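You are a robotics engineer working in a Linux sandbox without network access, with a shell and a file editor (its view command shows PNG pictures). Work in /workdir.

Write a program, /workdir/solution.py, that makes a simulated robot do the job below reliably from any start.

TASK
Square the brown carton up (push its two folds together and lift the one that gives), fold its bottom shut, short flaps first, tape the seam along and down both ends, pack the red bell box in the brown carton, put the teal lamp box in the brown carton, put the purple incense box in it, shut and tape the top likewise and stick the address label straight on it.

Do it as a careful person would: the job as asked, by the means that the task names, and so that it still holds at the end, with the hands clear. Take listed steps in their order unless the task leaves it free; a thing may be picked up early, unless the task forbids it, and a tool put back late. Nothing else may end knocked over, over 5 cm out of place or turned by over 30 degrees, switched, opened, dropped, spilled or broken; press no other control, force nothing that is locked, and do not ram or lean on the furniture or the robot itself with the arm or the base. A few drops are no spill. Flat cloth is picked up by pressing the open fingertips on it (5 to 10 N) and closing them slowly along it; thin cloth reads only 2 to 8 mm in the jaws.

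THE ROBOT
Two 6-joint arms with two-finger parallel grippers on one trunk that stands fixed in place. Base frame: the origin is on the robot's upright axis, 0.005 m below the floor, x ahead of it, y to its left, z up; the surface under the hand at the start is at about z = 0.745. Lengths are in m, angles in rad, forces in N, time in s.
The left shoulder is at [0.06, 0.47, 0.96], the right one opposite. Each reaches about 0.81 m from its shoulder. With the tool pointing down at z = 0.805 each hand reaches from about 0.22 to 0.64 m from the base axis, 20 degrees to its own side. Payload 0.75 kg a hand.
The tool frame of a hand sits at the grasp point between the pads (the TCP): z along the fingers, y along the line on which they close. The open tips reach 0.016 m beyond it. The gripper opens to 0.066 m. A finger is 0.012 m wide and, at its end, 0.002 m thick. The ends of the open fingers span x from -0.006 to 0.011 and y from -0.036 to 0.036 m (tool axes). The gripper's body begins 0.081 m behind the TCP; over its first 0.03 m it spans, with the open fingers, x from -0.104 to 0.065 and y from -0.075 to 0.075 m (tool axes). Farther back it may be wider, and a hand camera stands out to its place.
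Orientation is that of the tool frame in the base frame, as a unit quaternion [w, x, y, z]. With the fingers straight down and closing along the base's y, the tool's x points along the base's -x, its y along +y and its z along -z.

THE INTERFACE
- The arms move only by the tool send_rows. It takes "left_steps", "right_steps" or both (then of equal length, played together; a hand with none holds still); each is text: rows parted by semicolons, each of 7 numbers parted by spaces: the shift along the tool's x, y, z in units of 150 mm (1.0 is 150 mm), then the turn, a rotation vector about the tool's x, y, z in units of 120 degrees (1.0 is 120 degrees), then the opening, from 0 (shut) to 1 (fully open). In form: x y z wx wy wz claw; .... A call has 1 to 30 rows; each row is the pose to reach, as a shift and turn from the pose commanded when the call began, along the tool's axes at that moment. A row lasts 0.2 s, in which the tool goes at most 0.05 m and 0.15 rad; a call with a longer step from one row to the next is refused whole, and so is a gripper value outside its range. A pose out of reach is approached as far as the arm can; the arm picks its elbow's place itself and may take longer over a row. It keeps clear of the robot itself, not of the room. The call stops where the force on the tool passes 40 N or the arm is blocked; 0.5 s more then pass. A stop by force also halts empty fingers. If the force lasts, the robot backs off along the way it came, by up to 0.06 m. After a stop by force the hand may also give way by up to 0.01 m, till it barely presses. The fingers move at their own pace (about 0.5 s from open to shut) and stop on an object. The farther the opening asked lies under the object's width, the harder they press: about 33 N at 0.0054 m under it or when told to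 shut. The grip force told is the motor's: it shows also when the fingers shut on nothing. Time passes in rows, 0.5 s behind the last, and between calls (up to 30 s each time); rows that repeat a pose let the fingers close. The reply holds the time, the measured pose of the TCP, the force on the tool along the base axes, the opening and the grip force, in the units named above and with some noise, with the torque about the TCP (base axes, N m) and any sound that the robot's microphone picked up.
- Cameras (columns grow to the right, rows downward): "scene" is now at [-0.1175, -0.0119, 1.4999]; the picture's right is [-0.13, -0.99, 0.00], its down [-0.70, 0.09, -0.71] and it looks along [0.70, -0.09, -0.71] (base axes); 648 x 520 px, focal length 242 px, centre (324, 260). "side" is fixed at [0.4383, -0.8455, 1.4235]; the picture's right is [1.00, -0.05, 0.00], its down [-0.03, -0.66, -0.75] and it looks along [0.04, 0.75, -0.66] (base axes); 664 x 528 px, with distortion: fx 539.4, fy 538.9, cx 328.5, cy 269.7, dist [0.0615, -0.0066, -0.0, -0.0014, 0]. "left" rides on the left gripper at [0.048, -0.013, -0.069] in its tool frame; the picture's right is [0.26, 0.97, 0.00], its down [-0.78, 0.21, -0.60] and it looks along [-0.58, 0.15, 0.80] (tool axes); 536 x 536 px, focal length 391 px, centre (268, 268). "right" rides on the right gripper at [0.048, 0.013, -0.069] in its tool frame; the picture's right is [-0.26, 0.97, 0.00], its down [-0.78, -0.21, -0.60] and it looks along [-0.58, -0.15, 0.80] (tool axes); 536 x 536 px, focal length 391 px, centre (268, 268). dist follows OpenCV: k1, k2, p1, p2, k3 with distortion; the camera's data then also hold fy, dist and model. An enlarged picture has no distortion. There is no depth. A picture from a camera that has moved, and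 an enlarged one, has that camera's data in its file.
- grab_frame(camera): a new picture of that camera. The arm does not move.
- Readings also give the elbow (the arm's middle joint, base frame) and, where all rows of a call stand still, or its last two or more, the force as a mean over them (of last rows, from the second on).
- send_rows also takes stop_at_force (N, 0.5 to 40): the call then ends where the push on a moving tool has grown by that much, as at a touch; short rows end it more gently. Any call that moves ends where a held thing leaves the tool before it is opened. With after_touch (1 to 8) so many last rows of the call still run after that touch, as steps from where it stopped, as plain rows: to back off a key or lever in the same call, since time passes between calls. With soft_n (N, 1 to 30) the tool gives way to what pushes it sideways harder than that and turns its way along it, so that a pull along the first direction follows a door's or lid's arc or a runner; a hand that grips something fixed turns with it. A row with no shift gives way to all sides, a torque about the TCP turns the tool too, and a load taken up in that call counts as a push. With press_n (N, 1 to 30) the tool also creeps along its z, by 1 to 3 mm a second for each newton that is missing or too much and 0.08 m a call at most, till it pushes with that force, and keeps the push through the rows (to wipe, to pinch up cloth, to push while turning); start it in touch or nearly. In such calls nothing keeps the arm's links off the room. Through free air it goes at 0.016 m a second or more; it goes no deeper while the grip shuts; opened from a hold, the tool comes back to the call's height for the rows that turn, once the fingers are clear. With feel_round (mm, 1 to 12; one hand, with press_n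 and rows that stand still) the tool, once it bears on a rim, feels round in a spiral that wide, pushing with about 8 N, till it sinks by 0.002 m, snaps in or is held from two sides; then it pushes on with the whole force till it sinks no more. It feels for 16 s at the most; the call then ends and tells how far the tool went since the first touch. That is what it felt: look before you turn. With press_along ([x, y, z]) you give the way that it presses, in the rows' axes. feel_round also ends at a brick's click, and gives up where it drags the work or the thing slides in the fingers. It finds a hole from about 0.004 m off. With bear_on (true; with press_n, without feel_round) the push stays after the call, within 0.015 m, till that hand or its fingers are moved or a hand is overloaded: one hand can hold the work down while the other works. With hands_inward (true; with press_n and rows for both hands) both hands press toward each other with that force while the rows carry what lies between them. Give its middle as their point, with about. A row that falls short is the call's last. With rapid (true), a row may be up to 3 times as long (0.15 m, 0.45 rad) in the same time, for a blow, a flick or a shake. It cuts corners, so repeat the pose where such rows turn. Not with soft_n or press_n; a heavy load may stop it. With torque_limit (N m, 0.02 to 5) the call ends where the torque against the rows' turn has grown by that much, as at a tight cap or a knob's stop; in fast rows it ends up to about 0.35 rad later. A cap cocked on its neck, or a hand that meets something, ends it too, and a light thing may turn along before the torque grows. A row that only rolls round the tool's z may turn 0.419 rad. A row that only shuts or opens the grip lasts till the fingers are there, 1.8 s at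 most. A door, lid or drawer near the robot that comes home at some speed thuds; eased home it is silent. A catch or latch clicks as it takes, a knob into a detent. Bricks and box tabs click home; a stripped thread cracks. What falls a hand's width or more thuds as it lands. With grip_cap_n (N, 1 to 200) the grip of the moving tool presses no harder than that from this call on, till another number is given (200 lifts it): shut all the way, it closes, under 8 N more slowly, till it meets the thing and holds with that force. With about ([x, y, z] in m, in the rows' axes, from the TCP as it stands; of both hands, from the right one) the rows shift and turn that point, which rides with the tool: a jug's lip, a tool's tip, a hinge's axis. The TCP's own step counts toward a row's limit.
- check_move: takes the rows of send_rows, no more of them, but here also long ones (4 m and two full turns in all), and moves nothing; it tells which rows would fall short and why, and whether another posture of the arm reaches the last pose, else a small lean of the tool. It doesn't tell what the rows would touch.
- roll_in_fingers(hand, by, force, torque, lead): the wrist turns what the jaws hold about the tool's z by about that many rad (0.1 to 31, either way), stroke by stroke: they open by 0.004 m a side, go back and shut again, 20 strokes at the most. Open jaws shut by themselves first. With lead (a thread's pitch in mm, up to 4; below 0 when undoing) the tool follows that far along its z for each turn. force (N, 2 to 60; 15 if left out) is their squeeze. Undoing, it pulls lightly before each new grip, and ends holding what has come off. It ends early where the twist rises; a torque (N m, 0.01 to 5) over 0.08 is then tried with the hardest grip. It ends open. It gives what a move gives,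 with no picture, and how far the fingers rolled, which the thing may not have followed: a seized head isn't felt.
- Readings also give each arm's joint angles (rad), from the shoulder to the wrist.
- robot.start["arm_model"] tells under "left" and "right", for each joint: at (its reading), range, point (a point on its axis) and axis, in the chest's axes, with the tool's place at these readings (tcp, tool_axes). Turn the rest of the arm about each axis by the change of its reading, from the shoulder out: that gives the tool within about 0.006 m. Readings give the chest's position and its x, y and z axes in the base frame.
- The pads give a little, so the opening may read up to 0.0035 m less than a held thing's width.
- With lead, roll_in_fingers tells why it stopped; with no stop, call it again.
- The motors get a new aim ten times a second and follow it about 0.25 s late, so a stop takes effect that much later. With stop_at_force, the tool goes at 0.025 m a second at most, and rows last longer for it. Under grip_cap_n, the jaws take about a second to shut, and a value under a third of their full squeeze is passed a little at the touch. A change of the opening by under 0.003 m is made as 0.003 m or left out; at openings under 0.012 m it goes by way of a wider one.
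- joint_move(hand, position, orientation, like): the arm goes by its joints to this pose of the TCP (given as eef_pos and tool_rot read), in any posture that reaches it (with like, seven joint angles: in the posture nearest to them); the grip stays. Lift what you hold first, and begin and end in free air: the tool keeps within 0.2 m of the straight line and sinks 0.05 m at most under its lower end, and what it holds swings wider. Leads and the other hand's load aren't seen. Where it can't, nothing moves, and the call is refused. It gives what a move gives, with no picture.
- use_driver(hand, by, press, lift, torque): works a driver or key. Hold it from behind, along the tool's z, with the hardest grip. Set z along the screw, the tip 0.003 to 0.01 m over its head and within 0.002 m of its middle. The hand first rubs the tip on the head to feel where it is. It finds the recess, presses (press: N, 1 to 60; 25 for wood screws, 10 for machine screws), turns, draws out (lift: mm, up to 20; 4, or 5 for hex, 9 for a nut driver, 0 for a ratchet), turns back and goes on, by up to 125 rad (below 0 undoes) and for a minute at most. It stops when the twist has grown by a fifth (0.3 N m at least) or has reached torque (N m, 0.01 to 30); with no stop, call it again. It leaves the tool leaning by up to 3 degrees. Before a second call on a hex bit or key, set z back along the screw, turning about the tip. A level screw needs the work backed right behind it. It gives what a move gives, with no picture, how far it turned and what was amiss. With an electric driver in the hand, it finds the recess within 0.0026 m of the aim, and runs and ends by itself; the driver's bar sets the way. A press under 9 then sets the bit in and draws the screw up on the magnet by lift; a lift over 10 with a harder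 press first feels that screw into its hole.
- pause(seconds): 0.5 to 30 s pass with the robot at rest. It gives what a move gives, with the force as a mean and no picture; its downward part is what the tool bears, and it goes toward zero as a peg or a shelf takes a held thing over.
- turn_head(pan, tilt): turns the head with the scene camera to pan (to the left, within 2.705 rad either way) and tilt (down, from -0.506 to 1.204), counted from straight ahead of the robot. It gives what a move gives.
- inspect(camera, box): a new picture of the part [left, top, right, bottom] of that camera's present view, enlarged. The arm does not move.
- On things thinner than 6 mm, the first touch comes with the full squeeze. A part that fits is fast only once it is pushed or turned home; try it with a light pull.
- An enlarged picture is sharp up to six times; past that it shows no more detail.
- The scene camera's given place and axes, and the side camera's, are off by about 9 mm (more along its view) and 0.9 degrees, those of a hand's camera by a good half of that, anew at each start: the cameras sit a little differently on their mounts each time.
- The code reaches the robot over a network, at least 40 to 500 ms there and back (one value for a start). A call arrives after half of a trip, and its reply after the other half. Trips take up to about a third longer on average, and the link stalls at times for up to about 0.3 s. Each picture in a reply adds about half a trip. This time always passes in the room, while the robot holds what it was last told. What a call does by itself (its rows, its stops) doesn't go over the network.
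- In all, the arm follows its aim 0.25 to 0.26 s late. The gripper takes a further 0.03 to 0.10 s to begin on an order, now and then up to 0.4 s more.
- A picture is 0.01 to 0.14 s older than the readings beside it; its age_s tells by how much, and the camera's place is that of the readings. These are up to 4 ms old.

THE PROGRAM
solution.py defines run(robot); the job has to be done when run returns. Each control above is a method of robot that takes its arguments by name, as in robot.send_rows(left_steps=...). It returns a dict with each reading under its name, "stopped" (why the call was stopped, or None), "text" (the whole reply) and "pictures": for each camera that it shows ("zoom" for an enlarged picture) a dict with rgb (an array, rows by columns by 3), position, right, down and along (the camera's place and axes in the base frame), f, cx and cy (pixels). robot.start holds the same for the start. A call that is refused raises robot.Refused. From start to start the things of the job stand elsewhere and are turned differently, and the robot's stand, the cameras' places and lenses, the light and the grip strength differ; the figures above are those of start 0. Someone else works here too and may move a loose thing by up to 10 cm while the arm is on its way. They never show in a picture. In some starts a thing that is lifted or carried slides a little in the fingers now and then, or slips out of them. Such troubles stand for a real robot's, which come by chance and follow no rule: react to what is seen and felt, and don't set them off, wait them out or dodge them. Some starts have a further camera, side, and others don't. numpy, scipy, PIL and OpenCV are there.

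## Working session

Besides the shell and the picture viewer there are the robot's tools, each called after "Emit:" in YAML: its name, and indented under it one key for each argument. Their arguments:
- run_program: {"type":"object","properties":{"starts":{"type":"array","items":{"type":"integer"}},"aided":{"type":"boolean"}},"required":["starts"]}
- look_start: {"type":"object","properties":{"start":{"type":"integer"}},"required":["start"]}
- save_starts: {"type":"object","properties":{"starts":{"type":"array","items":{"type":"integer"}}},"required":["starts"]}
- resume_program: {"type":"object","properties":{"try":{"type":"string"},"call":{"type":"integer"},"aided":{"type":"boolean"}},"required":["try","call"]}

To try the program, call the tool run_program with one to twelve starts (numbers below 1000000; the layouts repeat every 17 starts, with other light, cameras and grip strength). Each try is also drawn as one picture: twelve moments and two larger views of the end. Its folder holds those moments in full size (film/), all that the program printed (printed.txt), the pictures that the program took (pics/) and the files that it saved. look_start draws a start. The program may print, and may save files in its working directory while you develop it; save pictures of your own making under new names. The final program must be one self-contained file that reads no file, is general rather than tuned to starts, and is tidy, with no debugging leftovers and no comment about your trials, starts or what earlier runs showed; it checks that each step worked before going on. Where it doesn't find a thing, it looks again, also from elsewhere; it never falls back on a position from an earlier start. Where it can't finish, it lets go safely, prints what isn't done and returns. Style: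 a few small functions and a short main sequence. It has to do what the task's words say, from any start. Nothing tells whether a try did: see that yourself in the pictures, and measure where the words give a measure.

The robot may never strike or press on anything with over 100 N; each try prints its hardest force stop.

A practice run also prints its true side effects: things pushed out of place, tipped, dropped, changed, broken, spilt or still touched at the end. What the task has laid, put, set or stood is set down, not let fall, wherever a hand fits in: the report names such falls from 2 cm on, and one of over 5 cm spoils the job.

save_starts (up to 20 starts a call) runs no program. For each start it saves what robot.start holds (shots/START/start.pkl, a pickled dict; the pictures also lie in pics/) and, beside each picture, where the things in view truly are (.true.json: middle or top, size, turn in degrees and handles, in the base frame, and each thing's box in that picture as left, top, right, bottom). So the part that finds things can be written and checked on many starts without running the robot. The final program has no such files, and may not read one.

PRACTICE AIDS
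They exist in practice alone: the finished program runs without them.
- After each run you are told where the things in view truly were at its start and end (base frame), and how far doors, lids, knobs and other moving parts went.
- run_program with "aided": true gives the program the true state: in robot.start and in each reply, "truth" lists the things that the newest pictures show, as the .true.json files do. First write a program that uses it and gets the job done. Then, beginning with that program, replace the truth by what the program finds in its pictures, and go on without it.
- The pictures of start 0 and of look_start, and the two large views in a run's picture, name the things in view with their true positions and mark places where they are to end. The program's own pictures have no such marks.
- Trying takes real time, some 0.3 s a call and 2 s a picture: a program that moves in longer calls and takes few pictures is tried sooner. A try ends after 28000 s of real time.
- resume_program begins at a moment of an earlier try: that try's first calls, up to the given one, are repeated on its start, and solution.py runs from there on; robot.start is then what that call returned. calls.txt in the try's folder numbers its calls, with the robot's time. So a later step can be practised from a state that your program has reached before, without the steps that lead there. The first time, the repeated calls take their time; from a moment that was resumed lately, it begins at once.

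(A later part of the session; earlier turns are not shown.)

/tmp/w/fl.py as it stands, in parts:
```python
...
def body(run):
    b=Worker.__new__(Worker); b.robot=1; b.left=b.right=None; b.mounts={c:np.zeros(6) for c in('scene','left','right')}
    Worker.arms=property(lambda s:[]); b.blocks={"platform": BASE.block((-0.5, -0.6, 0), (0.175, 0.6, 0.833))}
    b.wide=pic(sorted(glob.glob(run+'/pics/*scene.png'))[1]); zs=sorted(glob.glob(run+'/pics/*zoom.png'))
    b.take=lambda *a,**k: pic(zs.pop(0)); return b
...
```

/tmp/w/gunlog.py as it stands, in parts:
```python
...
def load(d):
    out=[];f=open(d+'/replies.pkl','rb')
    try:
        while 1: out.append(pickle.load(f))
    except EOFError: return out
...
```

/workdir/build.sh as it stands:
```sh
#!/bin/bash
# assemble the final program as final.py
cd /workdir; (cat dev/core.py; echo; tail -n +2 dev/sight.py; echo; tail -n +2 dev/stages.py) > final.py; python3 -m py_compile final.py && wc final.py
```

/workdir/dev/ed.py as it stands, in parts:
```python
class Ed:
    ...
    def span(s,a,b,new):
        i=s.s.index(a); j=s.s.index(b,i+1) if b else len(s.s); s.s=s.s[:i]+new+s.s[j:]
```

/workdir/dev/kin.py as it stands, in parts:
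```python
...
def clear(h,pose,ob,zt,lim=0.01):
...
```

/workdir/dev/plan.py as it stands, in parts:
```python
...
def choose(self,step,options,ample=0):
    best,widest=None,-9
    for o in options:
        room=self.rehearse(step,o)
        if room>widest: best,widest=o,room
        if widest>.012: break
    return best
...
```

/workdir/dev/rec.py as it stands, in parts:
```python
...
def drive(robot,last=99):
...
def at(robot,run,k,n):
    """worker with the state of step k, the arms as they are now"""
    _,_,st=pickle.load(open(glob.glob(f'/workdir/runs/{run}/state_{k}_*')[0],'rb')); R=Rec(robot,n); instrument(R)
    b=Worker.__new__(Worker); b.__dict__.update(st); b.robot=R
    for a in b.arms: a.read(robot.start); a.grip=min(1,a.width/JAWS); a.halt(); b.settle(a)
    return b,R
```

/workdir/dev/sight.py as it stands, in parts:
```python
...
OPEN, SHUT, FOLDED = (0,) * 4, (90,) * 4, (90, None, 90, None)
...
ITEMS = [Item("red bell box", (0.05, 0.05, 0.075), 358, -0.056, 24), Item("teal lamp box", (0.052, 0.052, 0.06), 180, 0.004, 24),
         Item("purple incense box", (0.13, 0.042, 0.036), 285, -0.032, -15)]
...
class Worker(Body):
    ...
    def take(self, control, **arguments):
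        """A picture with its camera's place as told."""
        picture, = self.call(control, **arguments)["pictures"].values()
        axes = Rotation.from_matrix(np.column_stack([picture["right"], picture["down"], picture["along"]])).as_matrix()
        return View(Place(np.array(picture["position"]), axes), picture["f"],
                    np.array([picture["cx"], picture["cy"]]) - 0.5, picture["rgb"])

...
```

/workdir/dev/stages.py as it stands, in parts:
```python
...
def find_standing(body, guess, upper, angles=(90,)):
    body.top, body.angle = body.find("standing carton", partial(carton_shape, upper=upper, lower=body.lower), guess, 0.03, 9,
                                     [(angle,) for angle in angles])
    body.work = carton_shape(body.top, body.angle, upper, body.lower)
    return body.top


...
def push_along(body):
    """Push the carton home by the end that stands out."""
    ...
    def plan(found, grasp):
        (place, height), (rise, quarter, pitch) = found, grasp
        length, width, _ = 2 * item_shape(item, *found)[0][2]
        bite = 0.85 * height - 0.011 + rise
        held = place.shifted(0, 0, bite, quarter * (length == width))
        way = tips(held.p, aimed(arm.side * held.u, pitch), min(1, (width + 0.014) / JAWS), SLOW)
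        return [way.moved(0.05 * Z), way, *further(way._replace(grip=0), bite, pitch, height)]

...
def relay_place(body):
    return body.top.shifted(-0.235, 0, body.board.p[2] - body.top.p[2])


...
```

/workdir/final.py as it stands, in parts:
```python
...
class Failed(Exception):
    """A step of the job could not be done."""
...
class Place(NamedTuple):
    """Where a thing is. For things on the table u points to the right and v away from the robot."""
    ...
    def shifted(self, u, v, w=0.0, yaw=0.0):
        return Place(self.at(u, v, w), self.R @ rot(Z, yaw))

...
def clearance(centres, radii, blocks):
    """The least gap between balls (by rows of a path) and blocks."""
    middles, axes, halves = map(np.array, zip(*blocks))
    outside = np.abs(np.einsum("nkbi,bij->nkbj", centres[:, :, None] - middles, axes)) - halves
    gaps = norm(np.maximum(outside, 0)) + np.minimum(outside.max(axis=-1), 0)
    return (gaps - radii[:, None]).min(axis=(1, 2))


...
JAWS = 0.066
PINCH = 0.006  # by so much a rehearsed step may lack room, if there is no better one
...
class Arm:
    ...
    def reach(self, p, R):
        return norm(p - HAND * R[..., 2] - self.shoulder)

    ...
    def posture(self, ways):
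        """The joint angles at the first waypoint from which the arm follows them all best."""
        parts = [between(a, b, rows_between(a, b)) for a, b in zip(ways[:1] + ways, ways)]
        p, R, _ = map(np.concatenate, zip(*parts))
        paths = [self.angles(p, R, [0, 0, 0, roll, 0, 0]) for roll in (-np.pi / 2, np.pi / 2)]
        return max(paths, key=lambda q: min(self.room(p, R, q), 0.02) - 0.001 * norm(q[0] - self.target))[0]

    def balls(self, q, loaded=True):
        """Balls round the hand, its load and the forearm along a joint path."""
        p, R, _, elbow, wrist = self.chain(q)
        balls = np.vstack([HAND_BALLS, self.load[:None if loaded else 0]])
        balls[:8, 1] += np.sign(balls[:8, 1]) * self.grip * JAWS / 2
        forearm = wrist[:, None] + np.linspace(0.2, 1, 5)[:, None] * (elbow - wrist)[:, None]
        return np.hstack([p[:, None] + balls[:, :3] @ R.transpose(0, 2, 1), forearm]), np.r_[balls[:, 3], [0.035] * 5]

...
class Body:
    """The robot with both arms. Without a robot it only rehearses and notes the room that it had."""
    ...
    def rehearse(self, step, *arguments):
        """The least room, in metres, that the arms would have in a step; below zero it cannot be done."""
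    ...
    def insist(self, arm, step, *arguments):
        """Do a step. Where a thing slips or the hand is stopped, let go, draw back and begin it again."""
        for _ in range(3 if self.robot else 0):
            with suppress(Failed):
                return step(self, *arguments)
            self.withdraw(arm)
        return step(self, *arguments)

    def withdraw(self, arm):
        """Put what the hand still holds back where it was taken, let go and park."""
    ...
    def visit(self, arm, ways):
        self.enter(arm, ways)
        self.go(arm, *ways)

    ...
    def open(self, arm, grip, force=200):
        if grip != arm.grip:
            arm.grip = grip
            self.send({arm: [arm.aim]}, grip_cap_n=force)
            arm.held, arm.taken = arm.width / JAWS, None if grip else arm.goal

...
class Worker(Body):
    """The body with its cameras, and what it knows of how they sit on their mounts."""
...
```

View /workdir/pics/ends123.png

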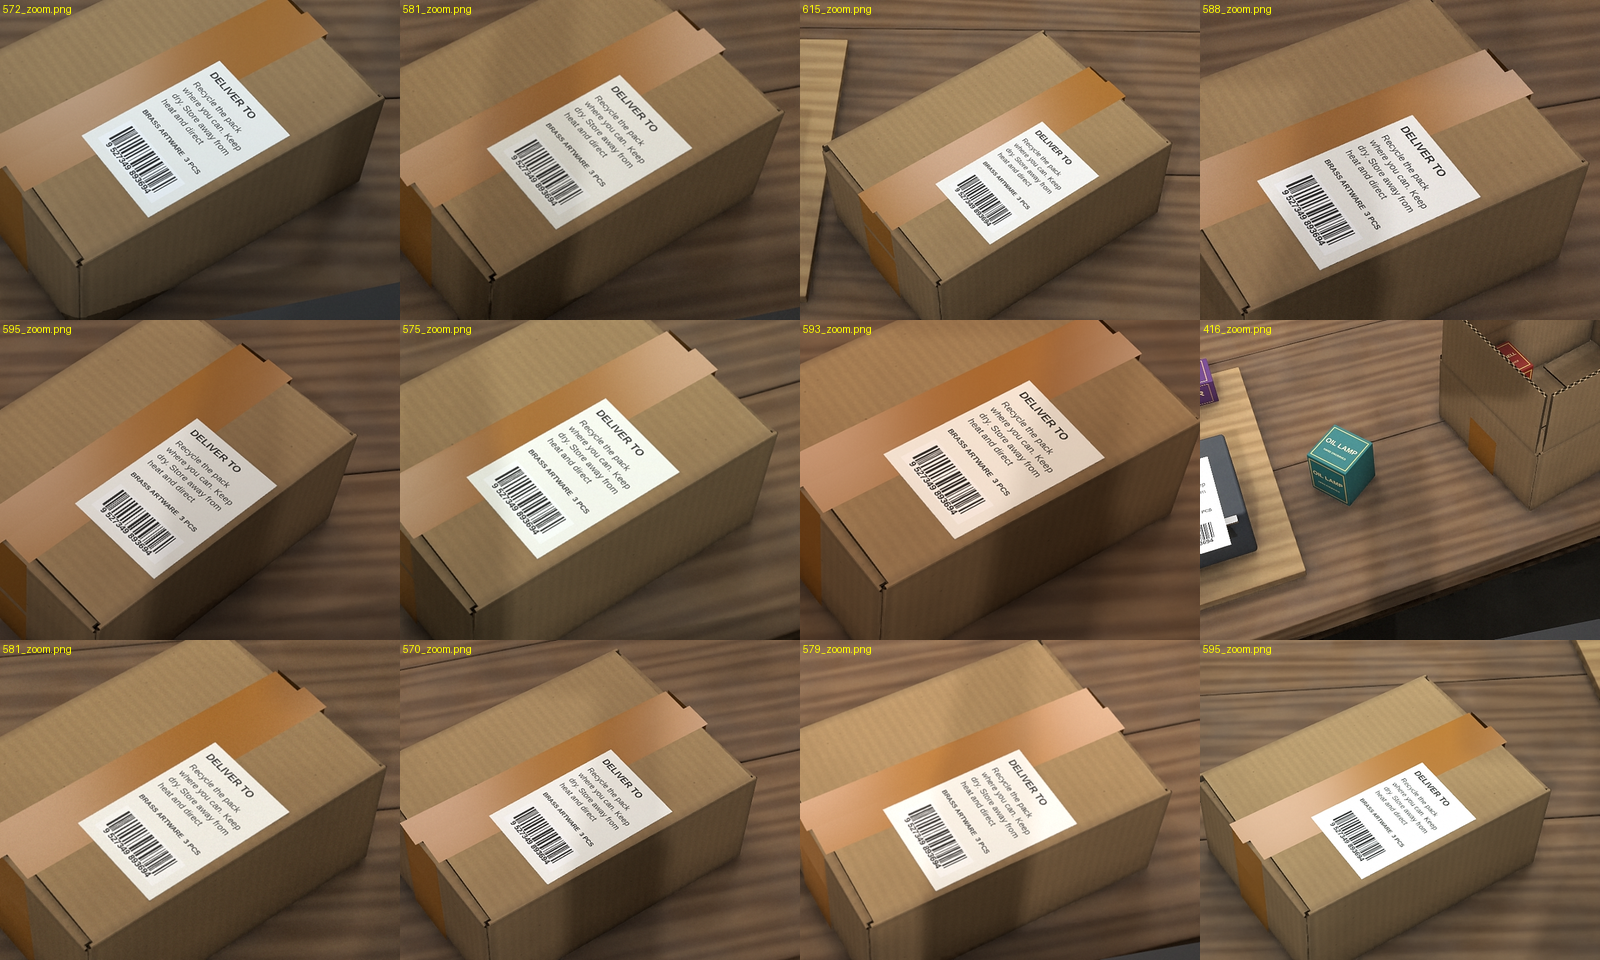

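View /workdir/pics/m.png

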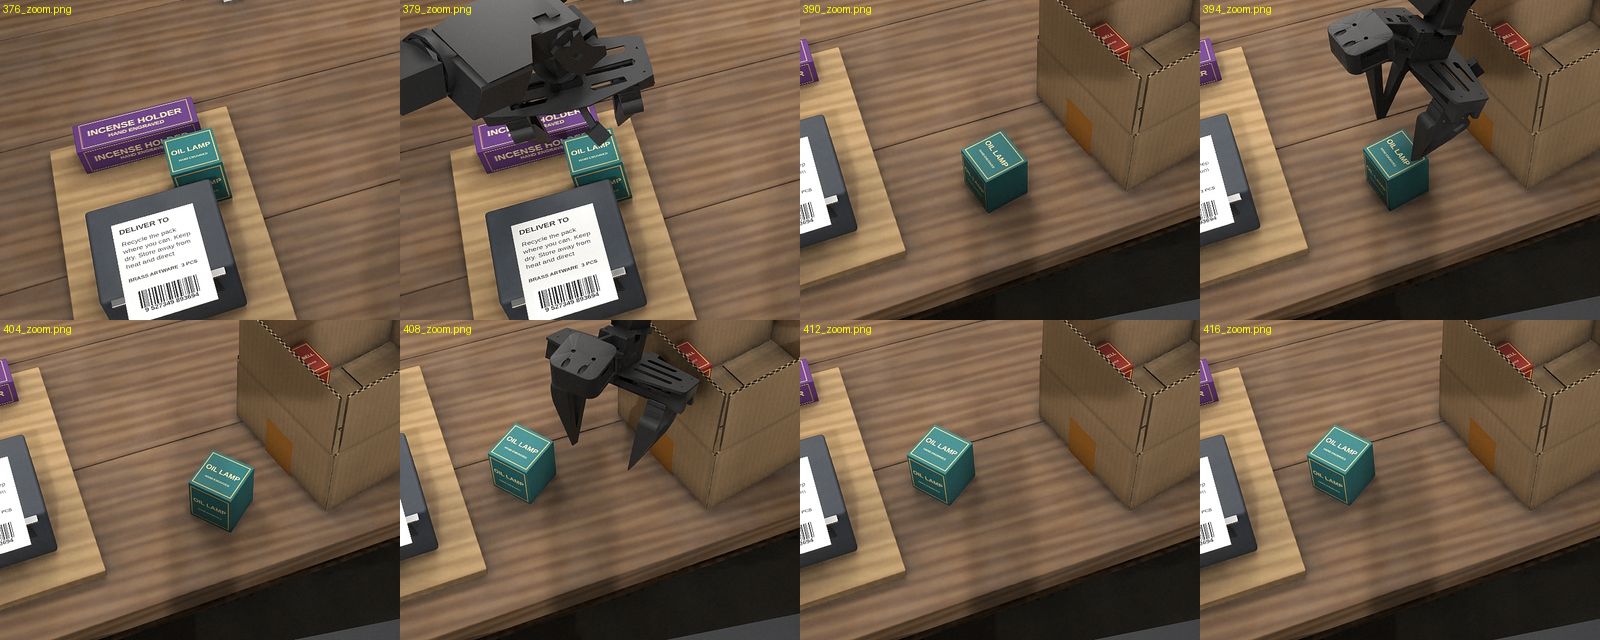

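```bash
cd /workdir && cat > /tmp/w/e3.py <<'E'
import sys; sys.path.insert(0,'/workdir/dev')
from ed import Ed
with Ed('stages') as e:
    e('''    """Take an item by the best of some grasps (rise, quarter turn, pitch) and go on through further waypoints."""''',
      '''    """Take an item by the best of some grasps (rise, side, pitch) and go on through further waypoints."""''')
    e('''(rise, quarter, pitch) = found, grasp''','''(rise, side, pitch) = found, grasp''')
    e('''quarter * (length == width))''','''side * (90 if length == width else 180))''')
    e('''    def hover(*found):
        grasp = body.choose(lambda double, grasp: double.visit(getattr(double, arm.name), plan(found, grasp)), grasps, 0.009)
''','''    def take(double, ways):
        hand = getattr(double, arm.name)
        double.room = 0.004 + clearance(*hand.balls(hand.posture(ways[1:])[None]), body.work).min()
        double.visit(hand, ways)

    def hover(*found):
        grasp = body.choose(lambda double, grasp: take(double, plan(found, grasp)), grasps, 0.009)
''')
    e('''[(0, 0, pitch) for pitch in (66, 70, 62)], further)''','''list(itertools.product([0], (0, -1, 1), (66, 70, 62))), further)''')
    e.span('def pack(body):','    push_along(body)\n    find_standing(body, body.spot, OPEN)','''def pack_item(body, item):
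    """Pass an item from hand to hand into the carton, and again if it gets out of the right hand's reach."""
    middle, axes, half = body.blocks.pop(item)
    rises, sides = ((0, 0.007), (0, 1)) if item.size[0] < JAWS else ([0], [0])
    for guess in (Place(middle - half[2] * Z, axes), relay_place(body), relay_place(body)):
        body.insist(body.left, pass_on, item, guess, list(itertools.product(rises, sides, (60, 68, 64, 55, 50, 42, 35))))
        with suppress(Failed):
            return body.insist(body.right, put_in, item)
        body.withdraw(body.right)
    raise Failed(f"the {item.name} does not get into the carton")


def pack(body):
    for item in ITEMS:
        pack_item(body, item)
        find_standing(body, body.top, OPEN)
''')
E
cat dev/ed.py; python3 /tmp/w/e3.py; sed -n '/^def pack_item/,/^# ------.* label/p' dev/stages.py; sed -n 15,27p dev/sight.py; grep -n "def saved" -A8 dev/plan.py
```

```text
class Ed:
    def __init__(s,name): s.path=f'/workdir/dev/{name}.py'; s.s=open(s.path).read()
    def __enter__(s): return s
    def __exit__(s,t,*a):
        if not t: open(s.path,'w').write(s.s)
    def __call__(s,a,b):
        assert a in s.s,a
        s.s=s.s.replace(a,b)
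    def span(s,a,b,new):
        i=s.s.index(a); j=s.s.index(b,i+1) if b else len(s.s); s.s=s.s[:i]+new+s.s[j:]
def pack_item(body, item):
    """Pass an item from hand to hand into the carton, and again if it gets out of the right hand's reach."""
    middle, axes, half = body.blocks.pop(item)
    rises, sides = ((0, 0.007), (0, 1)) if item.size[0] < JAWS else ([0], [0])
    for guess in (Place(middle - half[2] * Z, axes), relay_place(body), relay_place(body)):
        body.insist(body.left, pass_on, item, guess, list(itertools.product(rises, sides, (60, 68, 64, 55, 50, 42, 35))))
        with suppress(Failed):
            return body.insist(body.right, put_in, item)
        body.withdraw(body.right)
    raise Failed(f"the {item.name} does not get into the carton")


def pack(body):
    for item in ITEMS:
        pack_item(body, item)
        find_standing(body, body.top, OPEN)
    push_along(body)
    find_standing(body, body.spot, OPEN)


# ---------------------------------------------------------------- label
class Item(NamedTuple):
    """A box to pack: its size and hue, its place along the carton and the hand's lean there."""
    name: str
    size: tuple
    hue: float
    slot: float
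    lean: float


ITEMS = [Item("red bell box", (0.05, 0.05, 0.075), 358, -0.056, 24), Item("teal lamp box", (0.052, 0.052, 0.06), 180, 0.004, 24),
         Item("purple incense box", (0.13, 0.042, 0.036), 285, -0.032, -15)]


19:def saved(run,k):
20-    _,n,st=pickle.load(open(glob.glob(f'/workdir/runs/{run}/state_{k}_*')[0],'rb')); b=Worker.__new__(Worker); b.angle=2; b.__dict__.update(st); b.robot=None; b.blocks.update(gun_blocks(b.gun) if 'gun' in b.blocks else {}); return b
21-REC={}
22-def allow(s,arm,p,R,q):
23-    tag=where()+arm.name[0]
24-    r=norm(p-HAND*R[...,2]-arm.shoulder); m=q-arm.offsets; j=np.minimum(m-LOWEST,HIGHEST-m).min(0)
25-    d={'far':(FARTHEST-.01*arm.weight-r.max())/(1+.5*arm.weight),'near':r.min()-NEAREST,f'q{j.argmin()}':0.1*j.min()-0.003,'jerk':0.1*(0.9-np.abs(np.diff(q,axis=0,prepend=q[:1])).max())}
26-    bl=arm.balls(q)
27-    for n,b in s.blocks.items(): d[n if type(n) is str else n.name[:4]]=clearance(bl[0][:,4:],bl[1][4:],[b]).min()
```

```bash
cd /workdir && cat > /tmp/w/mc.py <<'E'
import sys,glob,pickle,collections; sys.path.insert(0,'/workdir/dev')
from rec import *
def saved(d,k):
    _,n,st=pickle.load(open(glob.glob(f'{d}/state_{k}_*')[0],'rb')); b=Worker.__new__(Worker); b.__dict__.update(st); b.robot=None; b.room=np.inf; return b
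ch=Body.choose; last={}
def choose(b,step,options,*a):
    o=ch(b,step,options,*a); last['o']=o; last['r']=b.rehearse(step,o); return o
Body.choose=choose
rng=np.random.default_rng(0); tally=collections.Counter(); N=int(sys.argv[1])
for d in sorted(glob.glob('/workdir/runs/114_*')):
    b=saved(d,8); print(d[14:],end=' ')
    for item in ITEMS:
        m,a,h=b.blocks.pop(item); relay=relay_place(b)
        rises,sides=((0,0.007),(0,1)) if item.size[0]<JAWS else ([0],[0]); G=list(itertools.product(rises,sides,(60,68,64,55,50,42,35)))
        def attempt(P,step,*a):
            stages.find_item=lambda body,item,guess,*_: (P,item.size[2]); last.clear()
            r=b.rehearse(step,item,*a); return (last.get('o'),round(1000*last.get('r',-1))) if r>-PINCH else None
        print(attempt(Place(m-h[2]*Z,a),pass_on,None,G),attempt(relay,put_in),end=' | ')
        for i in range(N):
            t=rng.uniform(0,7); s=rng.uniform(.03,.1); yaw=rng.uniform(-40,40); P=relay.shifted(s*np.cos(t),s*np.sin(t),0,yaw)
            pts=np.array([[P.at(u*item.size[0]/2,v*item.size[1]/2,0.005) for u in(-1,0,1) for v in(-1,0,1)]])
            if clearance(pts,np.zeros(9),[*b.work,b.blocks['board']]).min()<0.005: continue
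            R=attempt(P,put_in); L=R or attempt(P,pass_on,None,G)
            tally[item.name[:4],f'R{R[0][1]}' if R else 'L' if L else 'none']+=1
            if not L: print(f'[{item.name[:3]} {100*s*np.cos(t):.0f},{100*s*np.sin(t):.0f},{yaw:.0f}]',end='')
    print()
print(sorted(tally.items()))
E
time python3 /tmp/w/mc.py 10
```

```text
114_start101 ((0, 0, 60), 25) ((0, 0, 66), 17) | ((0, 1, 64), 9) ((0, 0, 66), 17) | None ((0, 0, 70), 20) | 
114_start58 ((0, 0, 60), 25) ((0, 0, 66), 17) | ((0, 1, 68), 13) ((0, 0, 66), 17) | ((0, 0, 60), 13) ((0, 0, 70), 20) | 
114_start78 ((0, 0, 60), 26) ((0, 0, 66), 17) | ((0, 1, 68), 14) ((0, 0, 66), 17) | ((0, 0, 60), 22) ((0, 0, 70), 20) | [pur 4,4,-40]
114_start87 ((0, 0, 60), 27) ((0, 0, 66), 16) | ((0, 1, 68), 13) ((0, 0, 66), 16) | ((0, 0, 60), 24) ((0, 0, 70), 20) | 
114_start88 ((0, 0, 60), 25) ((0, 0, 66), 17) | ((0, 1, 68), 13) ((0, 0, 66), 17) | ((0, 0, 50), 4) ((0, 0, 70), 20) | 
114_start89 ((0, 0, 60), 25) ((0, 0, 66), 16) | ((0, 1, 68), 13) ((0, 0, 66), 16) | ((0, 0, 60), 27) ((0, 0, 70), 20) | 
114_start90 ((0, 0, 60), 25) ((0, 0, 66), 16) | ((0, 1, 68), 13) ((0, 0, 66), 16) | ((0, 0, 60), 35) ((0, 0, 70), 20) | 
114_start91 ((0, 0, 60), 25) ((0, 0, 66), 16) | ((0, 1, 68), 13) ((0, 0, 66), 16) | None ((0, 0, 70), 20) | 
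114_start92 ((0, 0, 60), 25) ((0, 0, 66), 17) | ((0, 1, 68), 13) ((0, 0, 66), 17) | ((0, 0, 60), 33) ((0, 0, 70), 20) | 
114_start94 ((0, 1, 60), 14) ((0, 0, 66), 16) | ((0, 1, 68), 10) ((0, 0, 66), 16) | None ((0, 0, 70), 20) | 
[(('purp', 'L'), 4), (('purp', 'R-1'), 8), (('purp', 'R0'), 34), (('purp', 'none'), 1), (('red ', 'L'), 14), (('red ', 'R-1'), 32), (('red ', 'R0'), 34), (('red ', 'R1'), 2), (('teal', 'L'), 11), (('teal', 'R-1'), 31), (('teal', 'R0'), 32), (('teal', 'R1'), 3)]
real	0m17.207s
user	0m16.637s
sys	0m0.401s
```

```bash
cd /workdir && sed -i 's/double.room = 0.004 + clearance/double.room = 0.009 + clearance/' dev/stages.py && python3 /tmp/w/mc.py 10 | cut -c1-200
```

```text
114_start101 ((0, 0, 60), 25) ((0, 0, 66), 22) | ((0, 1, 64), 9) ((0, 0, 66), 22) | None ((0, 0, 66), 11) | 
114_start58 ((0, 0, 60), 25) ((0, 0, 66), 22) | ((0, 1, 68), 13) ((0, 0, 66), 22) | ((0, 0, 60), 13) ((0, 0, 66), 11) | 
114_start78 ((0, 0, 60), 26) ((0, 0, 66), 22) | ((0, 1, 68), 14) ((0, 0, 66), 22) | ((0, 0, 60), 22) ((0, 0, 66), 11) | 
114_start87 ((0, 0, 60), 27) ((0, 0, 66), 21) | ((0, 1, 68), 13) ((0, 0, 66), 21) | ((0, 0, 60), 24) ((0, 0, 66), 11) | 
114_start88 ((0, 0, 60), 25) ((0, 0, 66), 22) | ((0, 1, 68), 13) ((0, 0, 66), 22) | ((0, 0, 50), 4) ((0, 0, 66), 11) | 
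114_start89 ((0, 0, 60), 25) ((0, 0, 66), 21) | ((0, 1, 68), 13) ((0, 0, 66), 21) | ((0, 0, 60), 27) ((0, 0, 66), 11) | 
114_start90 ((0, 0, 60), 25) ((0, 0, 66), 21) | ((0, 1, 68), 13) ((0, 0, 66), 21) | ((0, 0, 60), 35) ((0, 0, 66), 11) | 
114_start91 ((0, 0, 60), 25) ((0, 0, 66), 21) | ((0, 1, 68), 13) ((0, 0, 66), 21) | None ((0, 0, 66), 11) | 
114_start92 ((0, 0, 60), 25) ((0, 0, 66), 22) | ((0, 1, 68), 13) ((0, 0, 66), 22) | ((0, 0, 60), 33) ((0, 0, 66), 11) | 
114_start94 ((0, 1, 60), 14) ((0, 0, 66), 21) | ((0, 1, 68), 10) ((0, 0, 66), 21) | None ((0, 0, 66), 11) | 
[(('purp', 'L'), 3), (('purp', 'R-1'), 8), (('purp', 'R0'), 36), (('red ', 'L'), 1), (('red ', 'R-1'), 43), (('red ', 'R0'), 35), (('red ', 'R1'), 3), (('teal', 'L'), 1), (('teal', 'R-1'), 37), (('tea
```

```bash
cd /workdir && sed -i 's/double.room = 0.009 + clearance/double.room = 0.009 + 3 * clearance/' dev/stages.py && python3 /tmp/w/mc.py 10 | cut -c1-300 | tail -3; ls runs/114_start78/state_8* runs/114_start87/state_8*; cat > solution.py <<'E'
import sys; sys.path.insert(0,'/workdir/dev')
from rec import *
def run(robot):
    rp=stages.relay_place
    shifts=[(0.05,0,0,10),(-0.05,0.06,0,25),(0.03,0.04,0,-35)] if '78' in os.getcwd() else [(0.0,-0.07,0,-30),(0.04,0.07,0,-38),(-0.02,0.07,0,38)]
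    po=stages.pass_on; seen=[]
    def pass_on(b,item,*a):
        first=item not in seen; seen.append(item)
        if first: stages.relay_place=lambda b: rp(b).shifted(*shifts[ITEMS.index(item)])
        try: po(b,item,*a)
        finally: stages.relay_place=rp
    stages.pass_on=pass_on
    drive(robot,8)
E
```

```text
114_start92 ((0, 0, 60), 25) ((0, 0, 66), 47) | ((0, 1, 68), 13) ((0, 0, 66), 45) | ((0, 0, 60), 33) ((0, 0, 66), 16) | 
114_start94 ((0, 1, 60), 14) ((0, 0, 66), 42) | ((0, 1, 68), 10) ((0, 0, 66), 42) | None ((0, 0, 66), 16) | 
[(('purp', 'L'), 7), (('purp', 'R-1'), 8), (('purp', 'R0'), 31), (('purp', 'none'), 1), (('red ', 'L'), 19), (('red ', 'R-1'), 27), (('red ', 'R0'), 34), (('red ', 'R1'), 2), (('teal', 'L'), 16), (('teal', 'R-1'), 27), (('teal', 'R0'), 32), (('teal', 'R1'), 2)]
runs/114_start78/state_8_293_t986.9.pkl
runs/114_start87/state_8_307_t1041.9.pkl
```

Emit:
resume_program:
  try: "114_start78"
  call: 293
  aided: true

```text
start 78: the program ran to its end; ended at 1296 s after 128 calls; force stops 0; side effects: teal lamp box was let fall 3 cm into its place; picture: runs/124_start78/film.png
truly, at the start (base frame, m): brown carton middle [0.395, -0.15, 0.743], turned -69.0 degrees; red bell box middle [0.482, 0.181, 0.791], turned -88.0 degrees; brown carton inside top [0.354, -0.166, 0.83], turned -69.0 degrees; teal lamp box middle [0.485, 0.081, 0.783], turned -88.0 degrees; purple incense box middle [0.568, 0.133, 0.771], turned -88.0 degrees; address label middle [0.343, 0.127, 0.828], turned -88.0 degrees; brown carton front bottom flap middle [0.308, -0.184, 0.743], turned to 0.0 degrees (shut 90.0, open 0.0); brown carton left bottom flap middle [0.299, -0.15, 0.75], turned to 0.0 degrees (shut 90.0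, open 0.0); brown carton left wall middle [0.382, -0.117, 0.75], turned to 2.0 degrees (shut 90.0, open 0.0); label feeder middle [0.369, 0.128, 0.791], turned -88.0 degrees; brown carton back bottom flap middle [0.369, -0.342, 0.753], turned to 0.0 degrees (shut 90.0, open 0.0); brown carton back wall middle [0.456, -0.308, 0.753], turned to 178.0 degrees (shut 90.0, open 0.0); brown carton left top flap middle [0.466, -0.085, 0.75], turned to 0.0 degrees (shut 90.0, open 0.0); brown carton front top flap middle [0.483, -0.116, 0.743], turned to 0.0 degrees (shut 90.0, open 0.0); brown carton back top flap middle [0.544, -0.275, 0.753], turned to 0.0 degrees (shut 90.0, open 0.0); order board middle [0.438, 0.13, 0.747], turned -88.0 degrees
truly, at the end (base frame, m): brown carton middle [0.518, -0.129, 0.794], turned -68.0 degrees; red bell box middle [0.469, -0.085, 0.786], turned -74.0 degrees; brown carton inside top [0.438, -0.161, 0.749], turned -68.0 degrees; teal lamp box middle [0.494, -0.157, 0.773], turned -67.0 degrees; purple incense box middle [0.399, -0.147, 0.766], turned -69.0 degrees; address label middle [0.343, 0.127, 0.828], turned -88.0 degrees; brown carton right top flap middle [0.483, -0.276, 0.884], turned to 0.0 degrees (shut 90.0, open 0.0); brown carton right wall middle [0.483, -0.276, 0.794], turned to 88.5 degrees (shut 90.0, open 0.0); brown carton right bottom flap middle [0.466, -0.236, 0.747], turned to 89.9 degrees (shut 90.0, open 0.0); brown carton back top flap middle [0.359, -0.197, 0.887], turned to 0.2 degrees (shut 90.0, open 0.0); brown carton back wall middle [0.358, -0.197, 0.794], turned to 91.5 degrees (shut 90.0, open 0.0); brown carton back bottom flap middle [0.399, -0.181, 0.743], turned to 90.1 degrees (shut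 90.0, open 0.0); brown carton front top flap middle [0.519, -0.129, 0.887], turned to -0.5 degrees (shut 90.0, open 0.0); brown carton front bottom flap middle [0.478, -0.145, 0.743], turned to 90.1 degrees (shut 90.0, open 0.0); tape gun board middle [0.466, -0.542, 0.747], turned -78.0 degrees; red tape gun middle [0.449, -0.565, 0.782], turned 12.0 degrees
truly, parts that move: brown carton front bottom flap turns from 90 (shut) to 0 (open) degrees: 0 at the start, 0 to 90.3 on the way, 90.1 at the end; brown carton left bottom flap turns from 90 (shut) to 0 (open) degrees: 0 at the start, 0 to 105.4 on the way, 89.8 at the end; brown carton left wall turns from 90 (shut) to 0 (open) degrees: 2 at the start, 2 to 135 on the way, 88.5 at the end; brown carton back bottom flap turns from 90 (shut) to 0 (open) degrees: 0 at the start, -0.2 to 90.3 on the way, 90.1 at the end; brown carton back wall turns from 90 (shut) to 0 (open) degrees: 178 at the start, 45 to 178 on the way, 91.5 at the end; brown carton left top flap turns from 90 (shut) to 0 (open) degrees: 0 at the start, 0 to 0 on the way, -0 at the end; brown carton front top flap turns from 90 (shut) to 0 (open) degrees: 0 at the start, -0.6 to 0.8 on the way, -0.5 at the end; brown carton back top flap turns from 90 (shut) to 0 (open) degrees: 0 at the start, -0.4 to 1.9 on the way, 0.2 at the end
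```

Emit:
resume_program:
  try: "114_start87"
  call: 307
  aided: true

```text
start 87: the program ran to its end; ended at 1355 s after 125 calls; force stops 0; side effects: none; picture: runs/125_start87/film.png
truly, at the start (base frame, m): brown carton middle [0.491, -0.129, 0.736], turned -85.0 degrees; red bell box middle [0.504, 0.203, 0.783], turned -81.0 degrees; brown carton inside top [0.447, -0.132, 0.822], turned -85.0 degrees; teal lamp box middle [0.521, 0.104, 0.776], turned -81.0 degrees; purple incense box middle [0.596, 0.167, 0.764], turned -81.0 degrees; address label middle [0.374, 0.131, 0.821], turned -81.0 degrees; brown carton left bottom flap middle [0.398, -0.101, 0.743], turned to 0.0 degrees (shut 90.0, open 0.0); brown carton front bottom flap middle [0.397, -0.136, 0.736], turned to 0.0 degrees (shut 90.0, open 0.0); brown carton back bottom flap middle [0.411, -0.306, 0.746], turned to 0.0 degrees (shut 90.0, open 0.0); brown carton left wall middle [0.488, -0.094, 0.743], turned to 2.0 degrees (shut 90.0, open 0.0); brown carton back wall middle [0.505, -0.298, 0.746], turned to 178.0 degrees (shut 90.0, open 0.0); label feeder middle [0.4, 0.135, 0.783], turned -81.0 degrees; brown carton left top flap middle [0.578, -0.087, 0.743], turned to 0.0 degrees (shut 90.0, open 0.0); brown carton front top flap middle [0.584, -0.121, 0.736], turned to 0.0 degrees (shut 90.0, open 0.0); brown carton back top flap middle [0.598, -0.291, 0.746], turned to 0.0 degrees (shut 90.0, open 0.0)
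truly, at the end (base frame, m): brown carton middle [0.513, -0.124, 0.786], turned -68.0 degrees; red bell box middle [0.469, -0.086, 0.779], turned -67.0 degrees; brown carton inside top [0.433, -0.156, 0.742], turned -68.0 degrees; teal lamp box middle [0.49, -0.142, 0.768], turned -159.0 degrees; purple incense box middle [0.391, -0.141, 0.759], turned -69.0 degrees; address label middle [0.374, 0.131, 0.821], turned -81.0 degrees; brown carton right top flap middle [0.478, -0.271, 0.876], turned to -0.0 degrees (shut 90.0, open 0.0); brown carton right wall middle [0.478, -0.271, 0.786], turned to 88.4 degrees (shut 90.0, open 0.0); brown carton right bottom flap middle [0.461, -0.231, 0.74], turned to 89.9 degrees (shut 90.0, open 0.0); brown carton back top flap middle [0.354, -0.192, 0.88], turned to -0.0 degrees (shut 90.0, open 0.0); brown carton back wall middle [0.354, -0.192, 0.786], turned to 91.6 degrees (shut 90.0, open 0.0); brown carton back bottom flap middle [0.394, -0.176, 0.736], turned to 90.2 degrees (shut 90.0, open 0.0); brown carton front top flap middle [0.514, -0.124, 0.88], turned to -0.6 degrees (shut 90.0, open 0.0); brown carton front bottom flap middle [0.473, -0.14, 0.736], turned to 90.1 degrees (shut 90.0, open 0.0); red tape gun middle [0.553, -0.544, 0.775], turned 10.0 degrees; tape gun board middle [0.58, -0.535, 0.74], turned -81.0 degrees
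truly, parts that move: brown carton left bottom flap turns from 90 (shut) to 0 (open) degrees: 0 at the start, 0 to 106.1 on the way, 89.9 at the end; brown carton front bottom flap turns from 90 (shut) to 0 (open) degrees: 0 at the start, -1 to 90.3 on the way, 90.1 at the end; brown carton back bottom flap turns from 90 (shut) to 0 (open) degrees: 0 at the start, -0.8 to 90.3 on the way, 90.2 at the end; brown carton left wall turns from 90 (shut) to 0 (open) degrees: 2 at the start, 2 to 135 on the way, 88.4 at the end; brown carton back wall turns from 90 (shut) to 0 (open) degrees: 178 at the start, 45 to 178 on the way, 91.6 at the end; brown carton left top flap turns from 90 (shut) to 0 (open) degrees: 0 at the start, 0 to 0 on the way, 0 at the end; brown carton front top flap turns from 90 (shut) to 0 (open) degrees: 0 at the start, -0.8 to 1.8 on the way, -0.6 at the end; brown carton back top flap turns from 90 (shut) to 0 (open) degrees: 0 at the start, -0.5 to 1.9 on the way, -0 at the end
```

```bash
cd /workdir && for r in 124_start78 125_start87; do echo "# $r"; cut -c1-130 runs/$r/log.txt | grep -v "moved\[0 0\]" | sed 's/ cpu.*//'; done
```

```text
# 124_start78
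resume 114_start78/state_8_293_t986.9.pkl 986.9
== 8 pack call 293 t=987
   chose <lambda> [0, 0, 55] room 19
[309] red bell box [0.94] moved[52 -1] 11 0.075 err[ 1 -1] 1 
[309] RAISED hover:634 there is no place where the arms can work
[313] red bell box [0.93] moved[52 -1] 11 0.075 err[ 1 -1] 1 
[313] RAISED hover:634 there is no place where the arms can work
[317] red bell box [0.92] moved[52 -1] 11 0.075 err[ 1 -1] 1 
[317] RAISED hover:634 there is no place where the arms can work
[321] red bell box [0.93] moved[52 -1] 11 0.075 err[ 1 -1] 1 
[321] RAISED hover:634 there is no place where the arms can work
[325] red bell box [0.94] moved[52 -1] 11 0.075 err[ 1 -1] 1 
   chose <lambda> [0, 0, 55] room 18
[339] red bell box [0.93] moved[-2 -1] 1 0.075 err[-1  0] 1 
   chose <lambda> [0, 0, 66] room 51
[352] standing carton [0.68] moved[-2  6] -2 91.0 err[ 4 -4  0] -1 90 bbf=90 lw=88 rbf=90
   chose <lambda> [0, 1, 68] room 10
[366] teal lamp box [0.59, 0.65] moved[-39  62] 20 0.06 err[ 5 -2] -4 
   chose <lambda> [0, -1, 66] room 28
[372] teal lamp box [0.61, 0.61, 0.51] moved[-5 -5] 0 0.06 err[-1 -2] -4 
[383] RAISED hover:634 there is no place where the arms can work
   chose <lambda> [0, 0, 60] room 22
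[400] purple incense box [0.94] moved[-1 -3] 0 0.036 err[-1 -1] 0 
   chose <lambda> [0, 0, 66] room 18
[413] standing carton [0.67] moved[0 2] 0 91.7 err[ 4 -3  0] -1 90 bbf=90 lw=88 rbf=90
[420] standing carton [0.71] moved[1 9] -0 90.7 err[ 4 -1  0] -1 90 bbf=90 fbf=90 rbf=90
== end call 421 t=1296
# 125_start87
resume 114_start87/state_8_307_t1041.9.pkl 1041.9
== 8 pack call 307 t=1042
[308] red bell box [0.78] moved[ 3 -4] 8 0.075 err[-1 -3] 8 
   chose <lambda> [0, 0, 60] room 21
[312] red bell box [0.9] moved[ 0 -1] -0 0.075 err[-2 -3] 7 
[321] red bell box [0.94] moved[ -3 -69] -36 0.075 err[-1 -1] 0 
   chose <lambda> [0, 0, 66] room 64
[334] standing carton [0.85] moved[-2  5] -2 91.3 err[1 0 2] 0 90 bbf=90 lw=88 rbf=90
[335] RAISED hover:634 there is no place where the arms can work
   chose <lambda> [0, 1, 68] room 13
[351] teal lamp box [1.0] moved[-1 -2] -0 0.06 err[-1 -1] 0 
   chose <lambda> [0, 0, 66] room 43
   chose <lambda> [0, 0, 68] room 16
[379] purple incense box [0.66] moved[-15  64] 36 0.036 err[ 0 -2] -0 
[379] RAISED hover:634 there is no place where the arms can work
[384] purple incense box [0.62] moved[-14  65] 36 0.036 err[ 1 -3] -0 
[384] RAISED hover:634 there is no place where the arms can work
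[388] purple incense box [0.66] moved[-16  64] 36 0.036 err[-1 -2] -0 
[388] RAISED hover:634 there is no place where the arms can work
[392] purple incense box [0.68] moved[-16  64] 36 0.036 err[-1 -2] -0 
[392] RAISED hover:634 there is no place where the arms can work
[396] purple incense box [0.68] moved[-15  64] 36 0.036 err[-1 -2] -0 
   chose <lambda> [0, 0, 68] room 20
[411] purple incense box [0.93] moved[-2  0] 2 0.036 err[-1 -1] -0 
   chose <lambda> [0, 0, 66] room 19
[424] standing carton [0.83] moved[1 1] 1 92.1 err[0 1 2] 1 90 bbf=90 lw=88 rbf=90
[431] standing carton [0.84] moved[0 6] -0 91.5 err[0 0 2] -0 90 bbf=90 fbf=90 rbf=90
== end call 432 t=1355
```

```bash
cd /workdir && ls && grep -n "^def " dev/stages.py && diff <(cat final_v4.py) <(./build.sh >/dev/null 2>&1; cat final.py) | head -200
```

```text
__pycache__
brief.sh
build.sh
dev
final.py
final_v1.py
final_v2.py
final_v3.py
final_v4.py
mont.py
odd.sh
pics
runs
shots
show.sh
solution.py
start0
tr.sh
5:def find_item(body, item, guess, reach=0.11):
11:def find_gun(body, guess):
15:def find_lying(body, guess, angles):
22:def find_standing(body, guess, upper, angles=(90,)):
29:def find_folding(body, guess):
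38:def approach(find, found, hover):
48:def survey(body):
66:def find_order(body, guess):
75:def gun_blocks(gun):
79:def has_room(body, top, angle=90):
86:def spots(body, height):
97:def slide_flat(body, goal):
112:def at_folds(mat, stance, angle, force=0.0, gap=0.0):
126:def push_open(body, stance, force):
155:def flat_places(body):
163:def square(body):
176:def stand_up(body, plan):
195:def stand_at(body, goal):
204:def shear(body, spot, peak=150):
221:def set_square(body):
242:def push_home(body, arm, touch):
247:def push_along(body):
257:def tip_over(body, mat):
278:def turn_upright(body):
297:def fold_short(body, top):
314:def overbend(body, top):
323:def fold_long(body, top, arm, pitch, angle):
334:def askew(arm, wrist):
340:def hold_shut(body):
360:def fold_flaps(body):
382:def carry(arm, gun):
388:def held_gun(droop):
393:def slid(arm):
398:def on_handle(gun, twist, grip):
402:def lift_gun(body):
424:def show_gun(body, pitch=-22):
428:def take_gun(body):
438:def find_held_gun(body):
448:def pried(arm):
453:def swung_gun(arm, swing):
457:def rolling(body, tilt, u, height, swing, pace, push=(0, 0)):
465:def roll(body, *rows, tilt=0):
472:def tape_right_half(body, tilt):
488:def tape_left_end(body, stance):
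510:def tear_off(body):
522:def lift_left(body, *shift):
527:def tape_left_half(body):
538:def lay_tape(body):
553:def lower_gun(body, twist):
567:def return_gun(body):
581:def tape(body):
596:def seal(body):
606:def draw_near(body, place, height):
618:def pick(body, arm, item, found, grasps, further):
650:def pass_on(body, item, guess, grasps):
667:def put_in(body, item):
682:def relay_place(body):
686:def pack_item(body, item):
698:def pack(body):
708:def on_label(point, direction, pitch, grip=0):
712:def peel_label(body, flap):
722:def dab_label(body, flap):
736:def stick_label(body):
754:def let_go(body):
764:def run(robot):
1492c1492
<     """Take an item by the best of some grasps (rise, quarter turn, pitch) and go on through further waypoints."""
---
>     """Take an item by the best of some grasps (rise, side, pitch) and go on through further waypoints."""
1494c1494
<         (place, height), (rise, quarter, pitch) = found, grasp
---
>         (place, height), (rise, side, pitch) = found, grasp
1497c1497
<         held = place.shifted(0, 0, bite, quarter * (length == width))
---
>         held = place.shifted(0, 0, bite, side * (90 if length == width else 180))
1500a1501,1505
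>     def take(double, ways):
>         hand = getattr(double, arm.name)
>         double.room = 0.009 + 3 * clearance(*hand.balls(hand.posture(ways[1:])[None]), body.work).min()
>         double.visit(hand, ways)
> 
1502c1507
<         grasp = body.choose(lambda double, grasp: double.visit(getattr(double, arm.name), plan(found, grasp)), grasps, 0.009)
---
>         grasp = body.choose(lambda double, grasp: take(double, plan(found, grasp)), grasps, 0.009)
1546c1551
<     pick(body, body.right, item, find_item(body, item, relay_place(body)), [(0, 0, pitch) for pitch in (66, 70, 62)], further)
---
>     pick(body, body.right, item, find_item(body, item, relay_place(body)), list(itertools.product([0], (0, -1, 1), (66, 70, 62))), further)
1553a1559,1570
> def pack_item(body, item):
>     """Pass an item from hand to hand into the carton, and again if it gets out of the right hand's reach."""
>     middle, axes, half = body.blocks.pop(item)
>     rises, sides = ((0, 0.007), (0, 1)) if item.size[0] < JAWS else ([0], [0])
>     for guess in (Place(middle - half[2] * Z, axes), relay_place(body), relay_place(body)):
>         body.insist(body.left, pass_on, item, guess, list(itertools.product(rises, sides, (60, 68, 64, 55, 50, 42, 35))))
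>         with suppress(Failed):
>             return body.insist(body.right, put_in, item)
>         body.withdraw(body.right)
>     raise Failed(f"the {item.name} does not get into the carton")
> 
> 
1556,1560c1573
<         middle, axes, half = body.blocks.pop(item)
<         rises, quarters = ((0, 0.007), (0, 90)) if item.size[0] < JAWS else ((0,), (0,))
<         grasps = list(itertools.product(rises, quarters, (60, 68, 64, 55, 50, 42, 35)))
<         body.insist(body.left, pass_on, item, Place(middle - half[2] * Z, axes), grasps)
<         body.insist(body.right, put_in, item)
---
>         pack_item(body, item)
```

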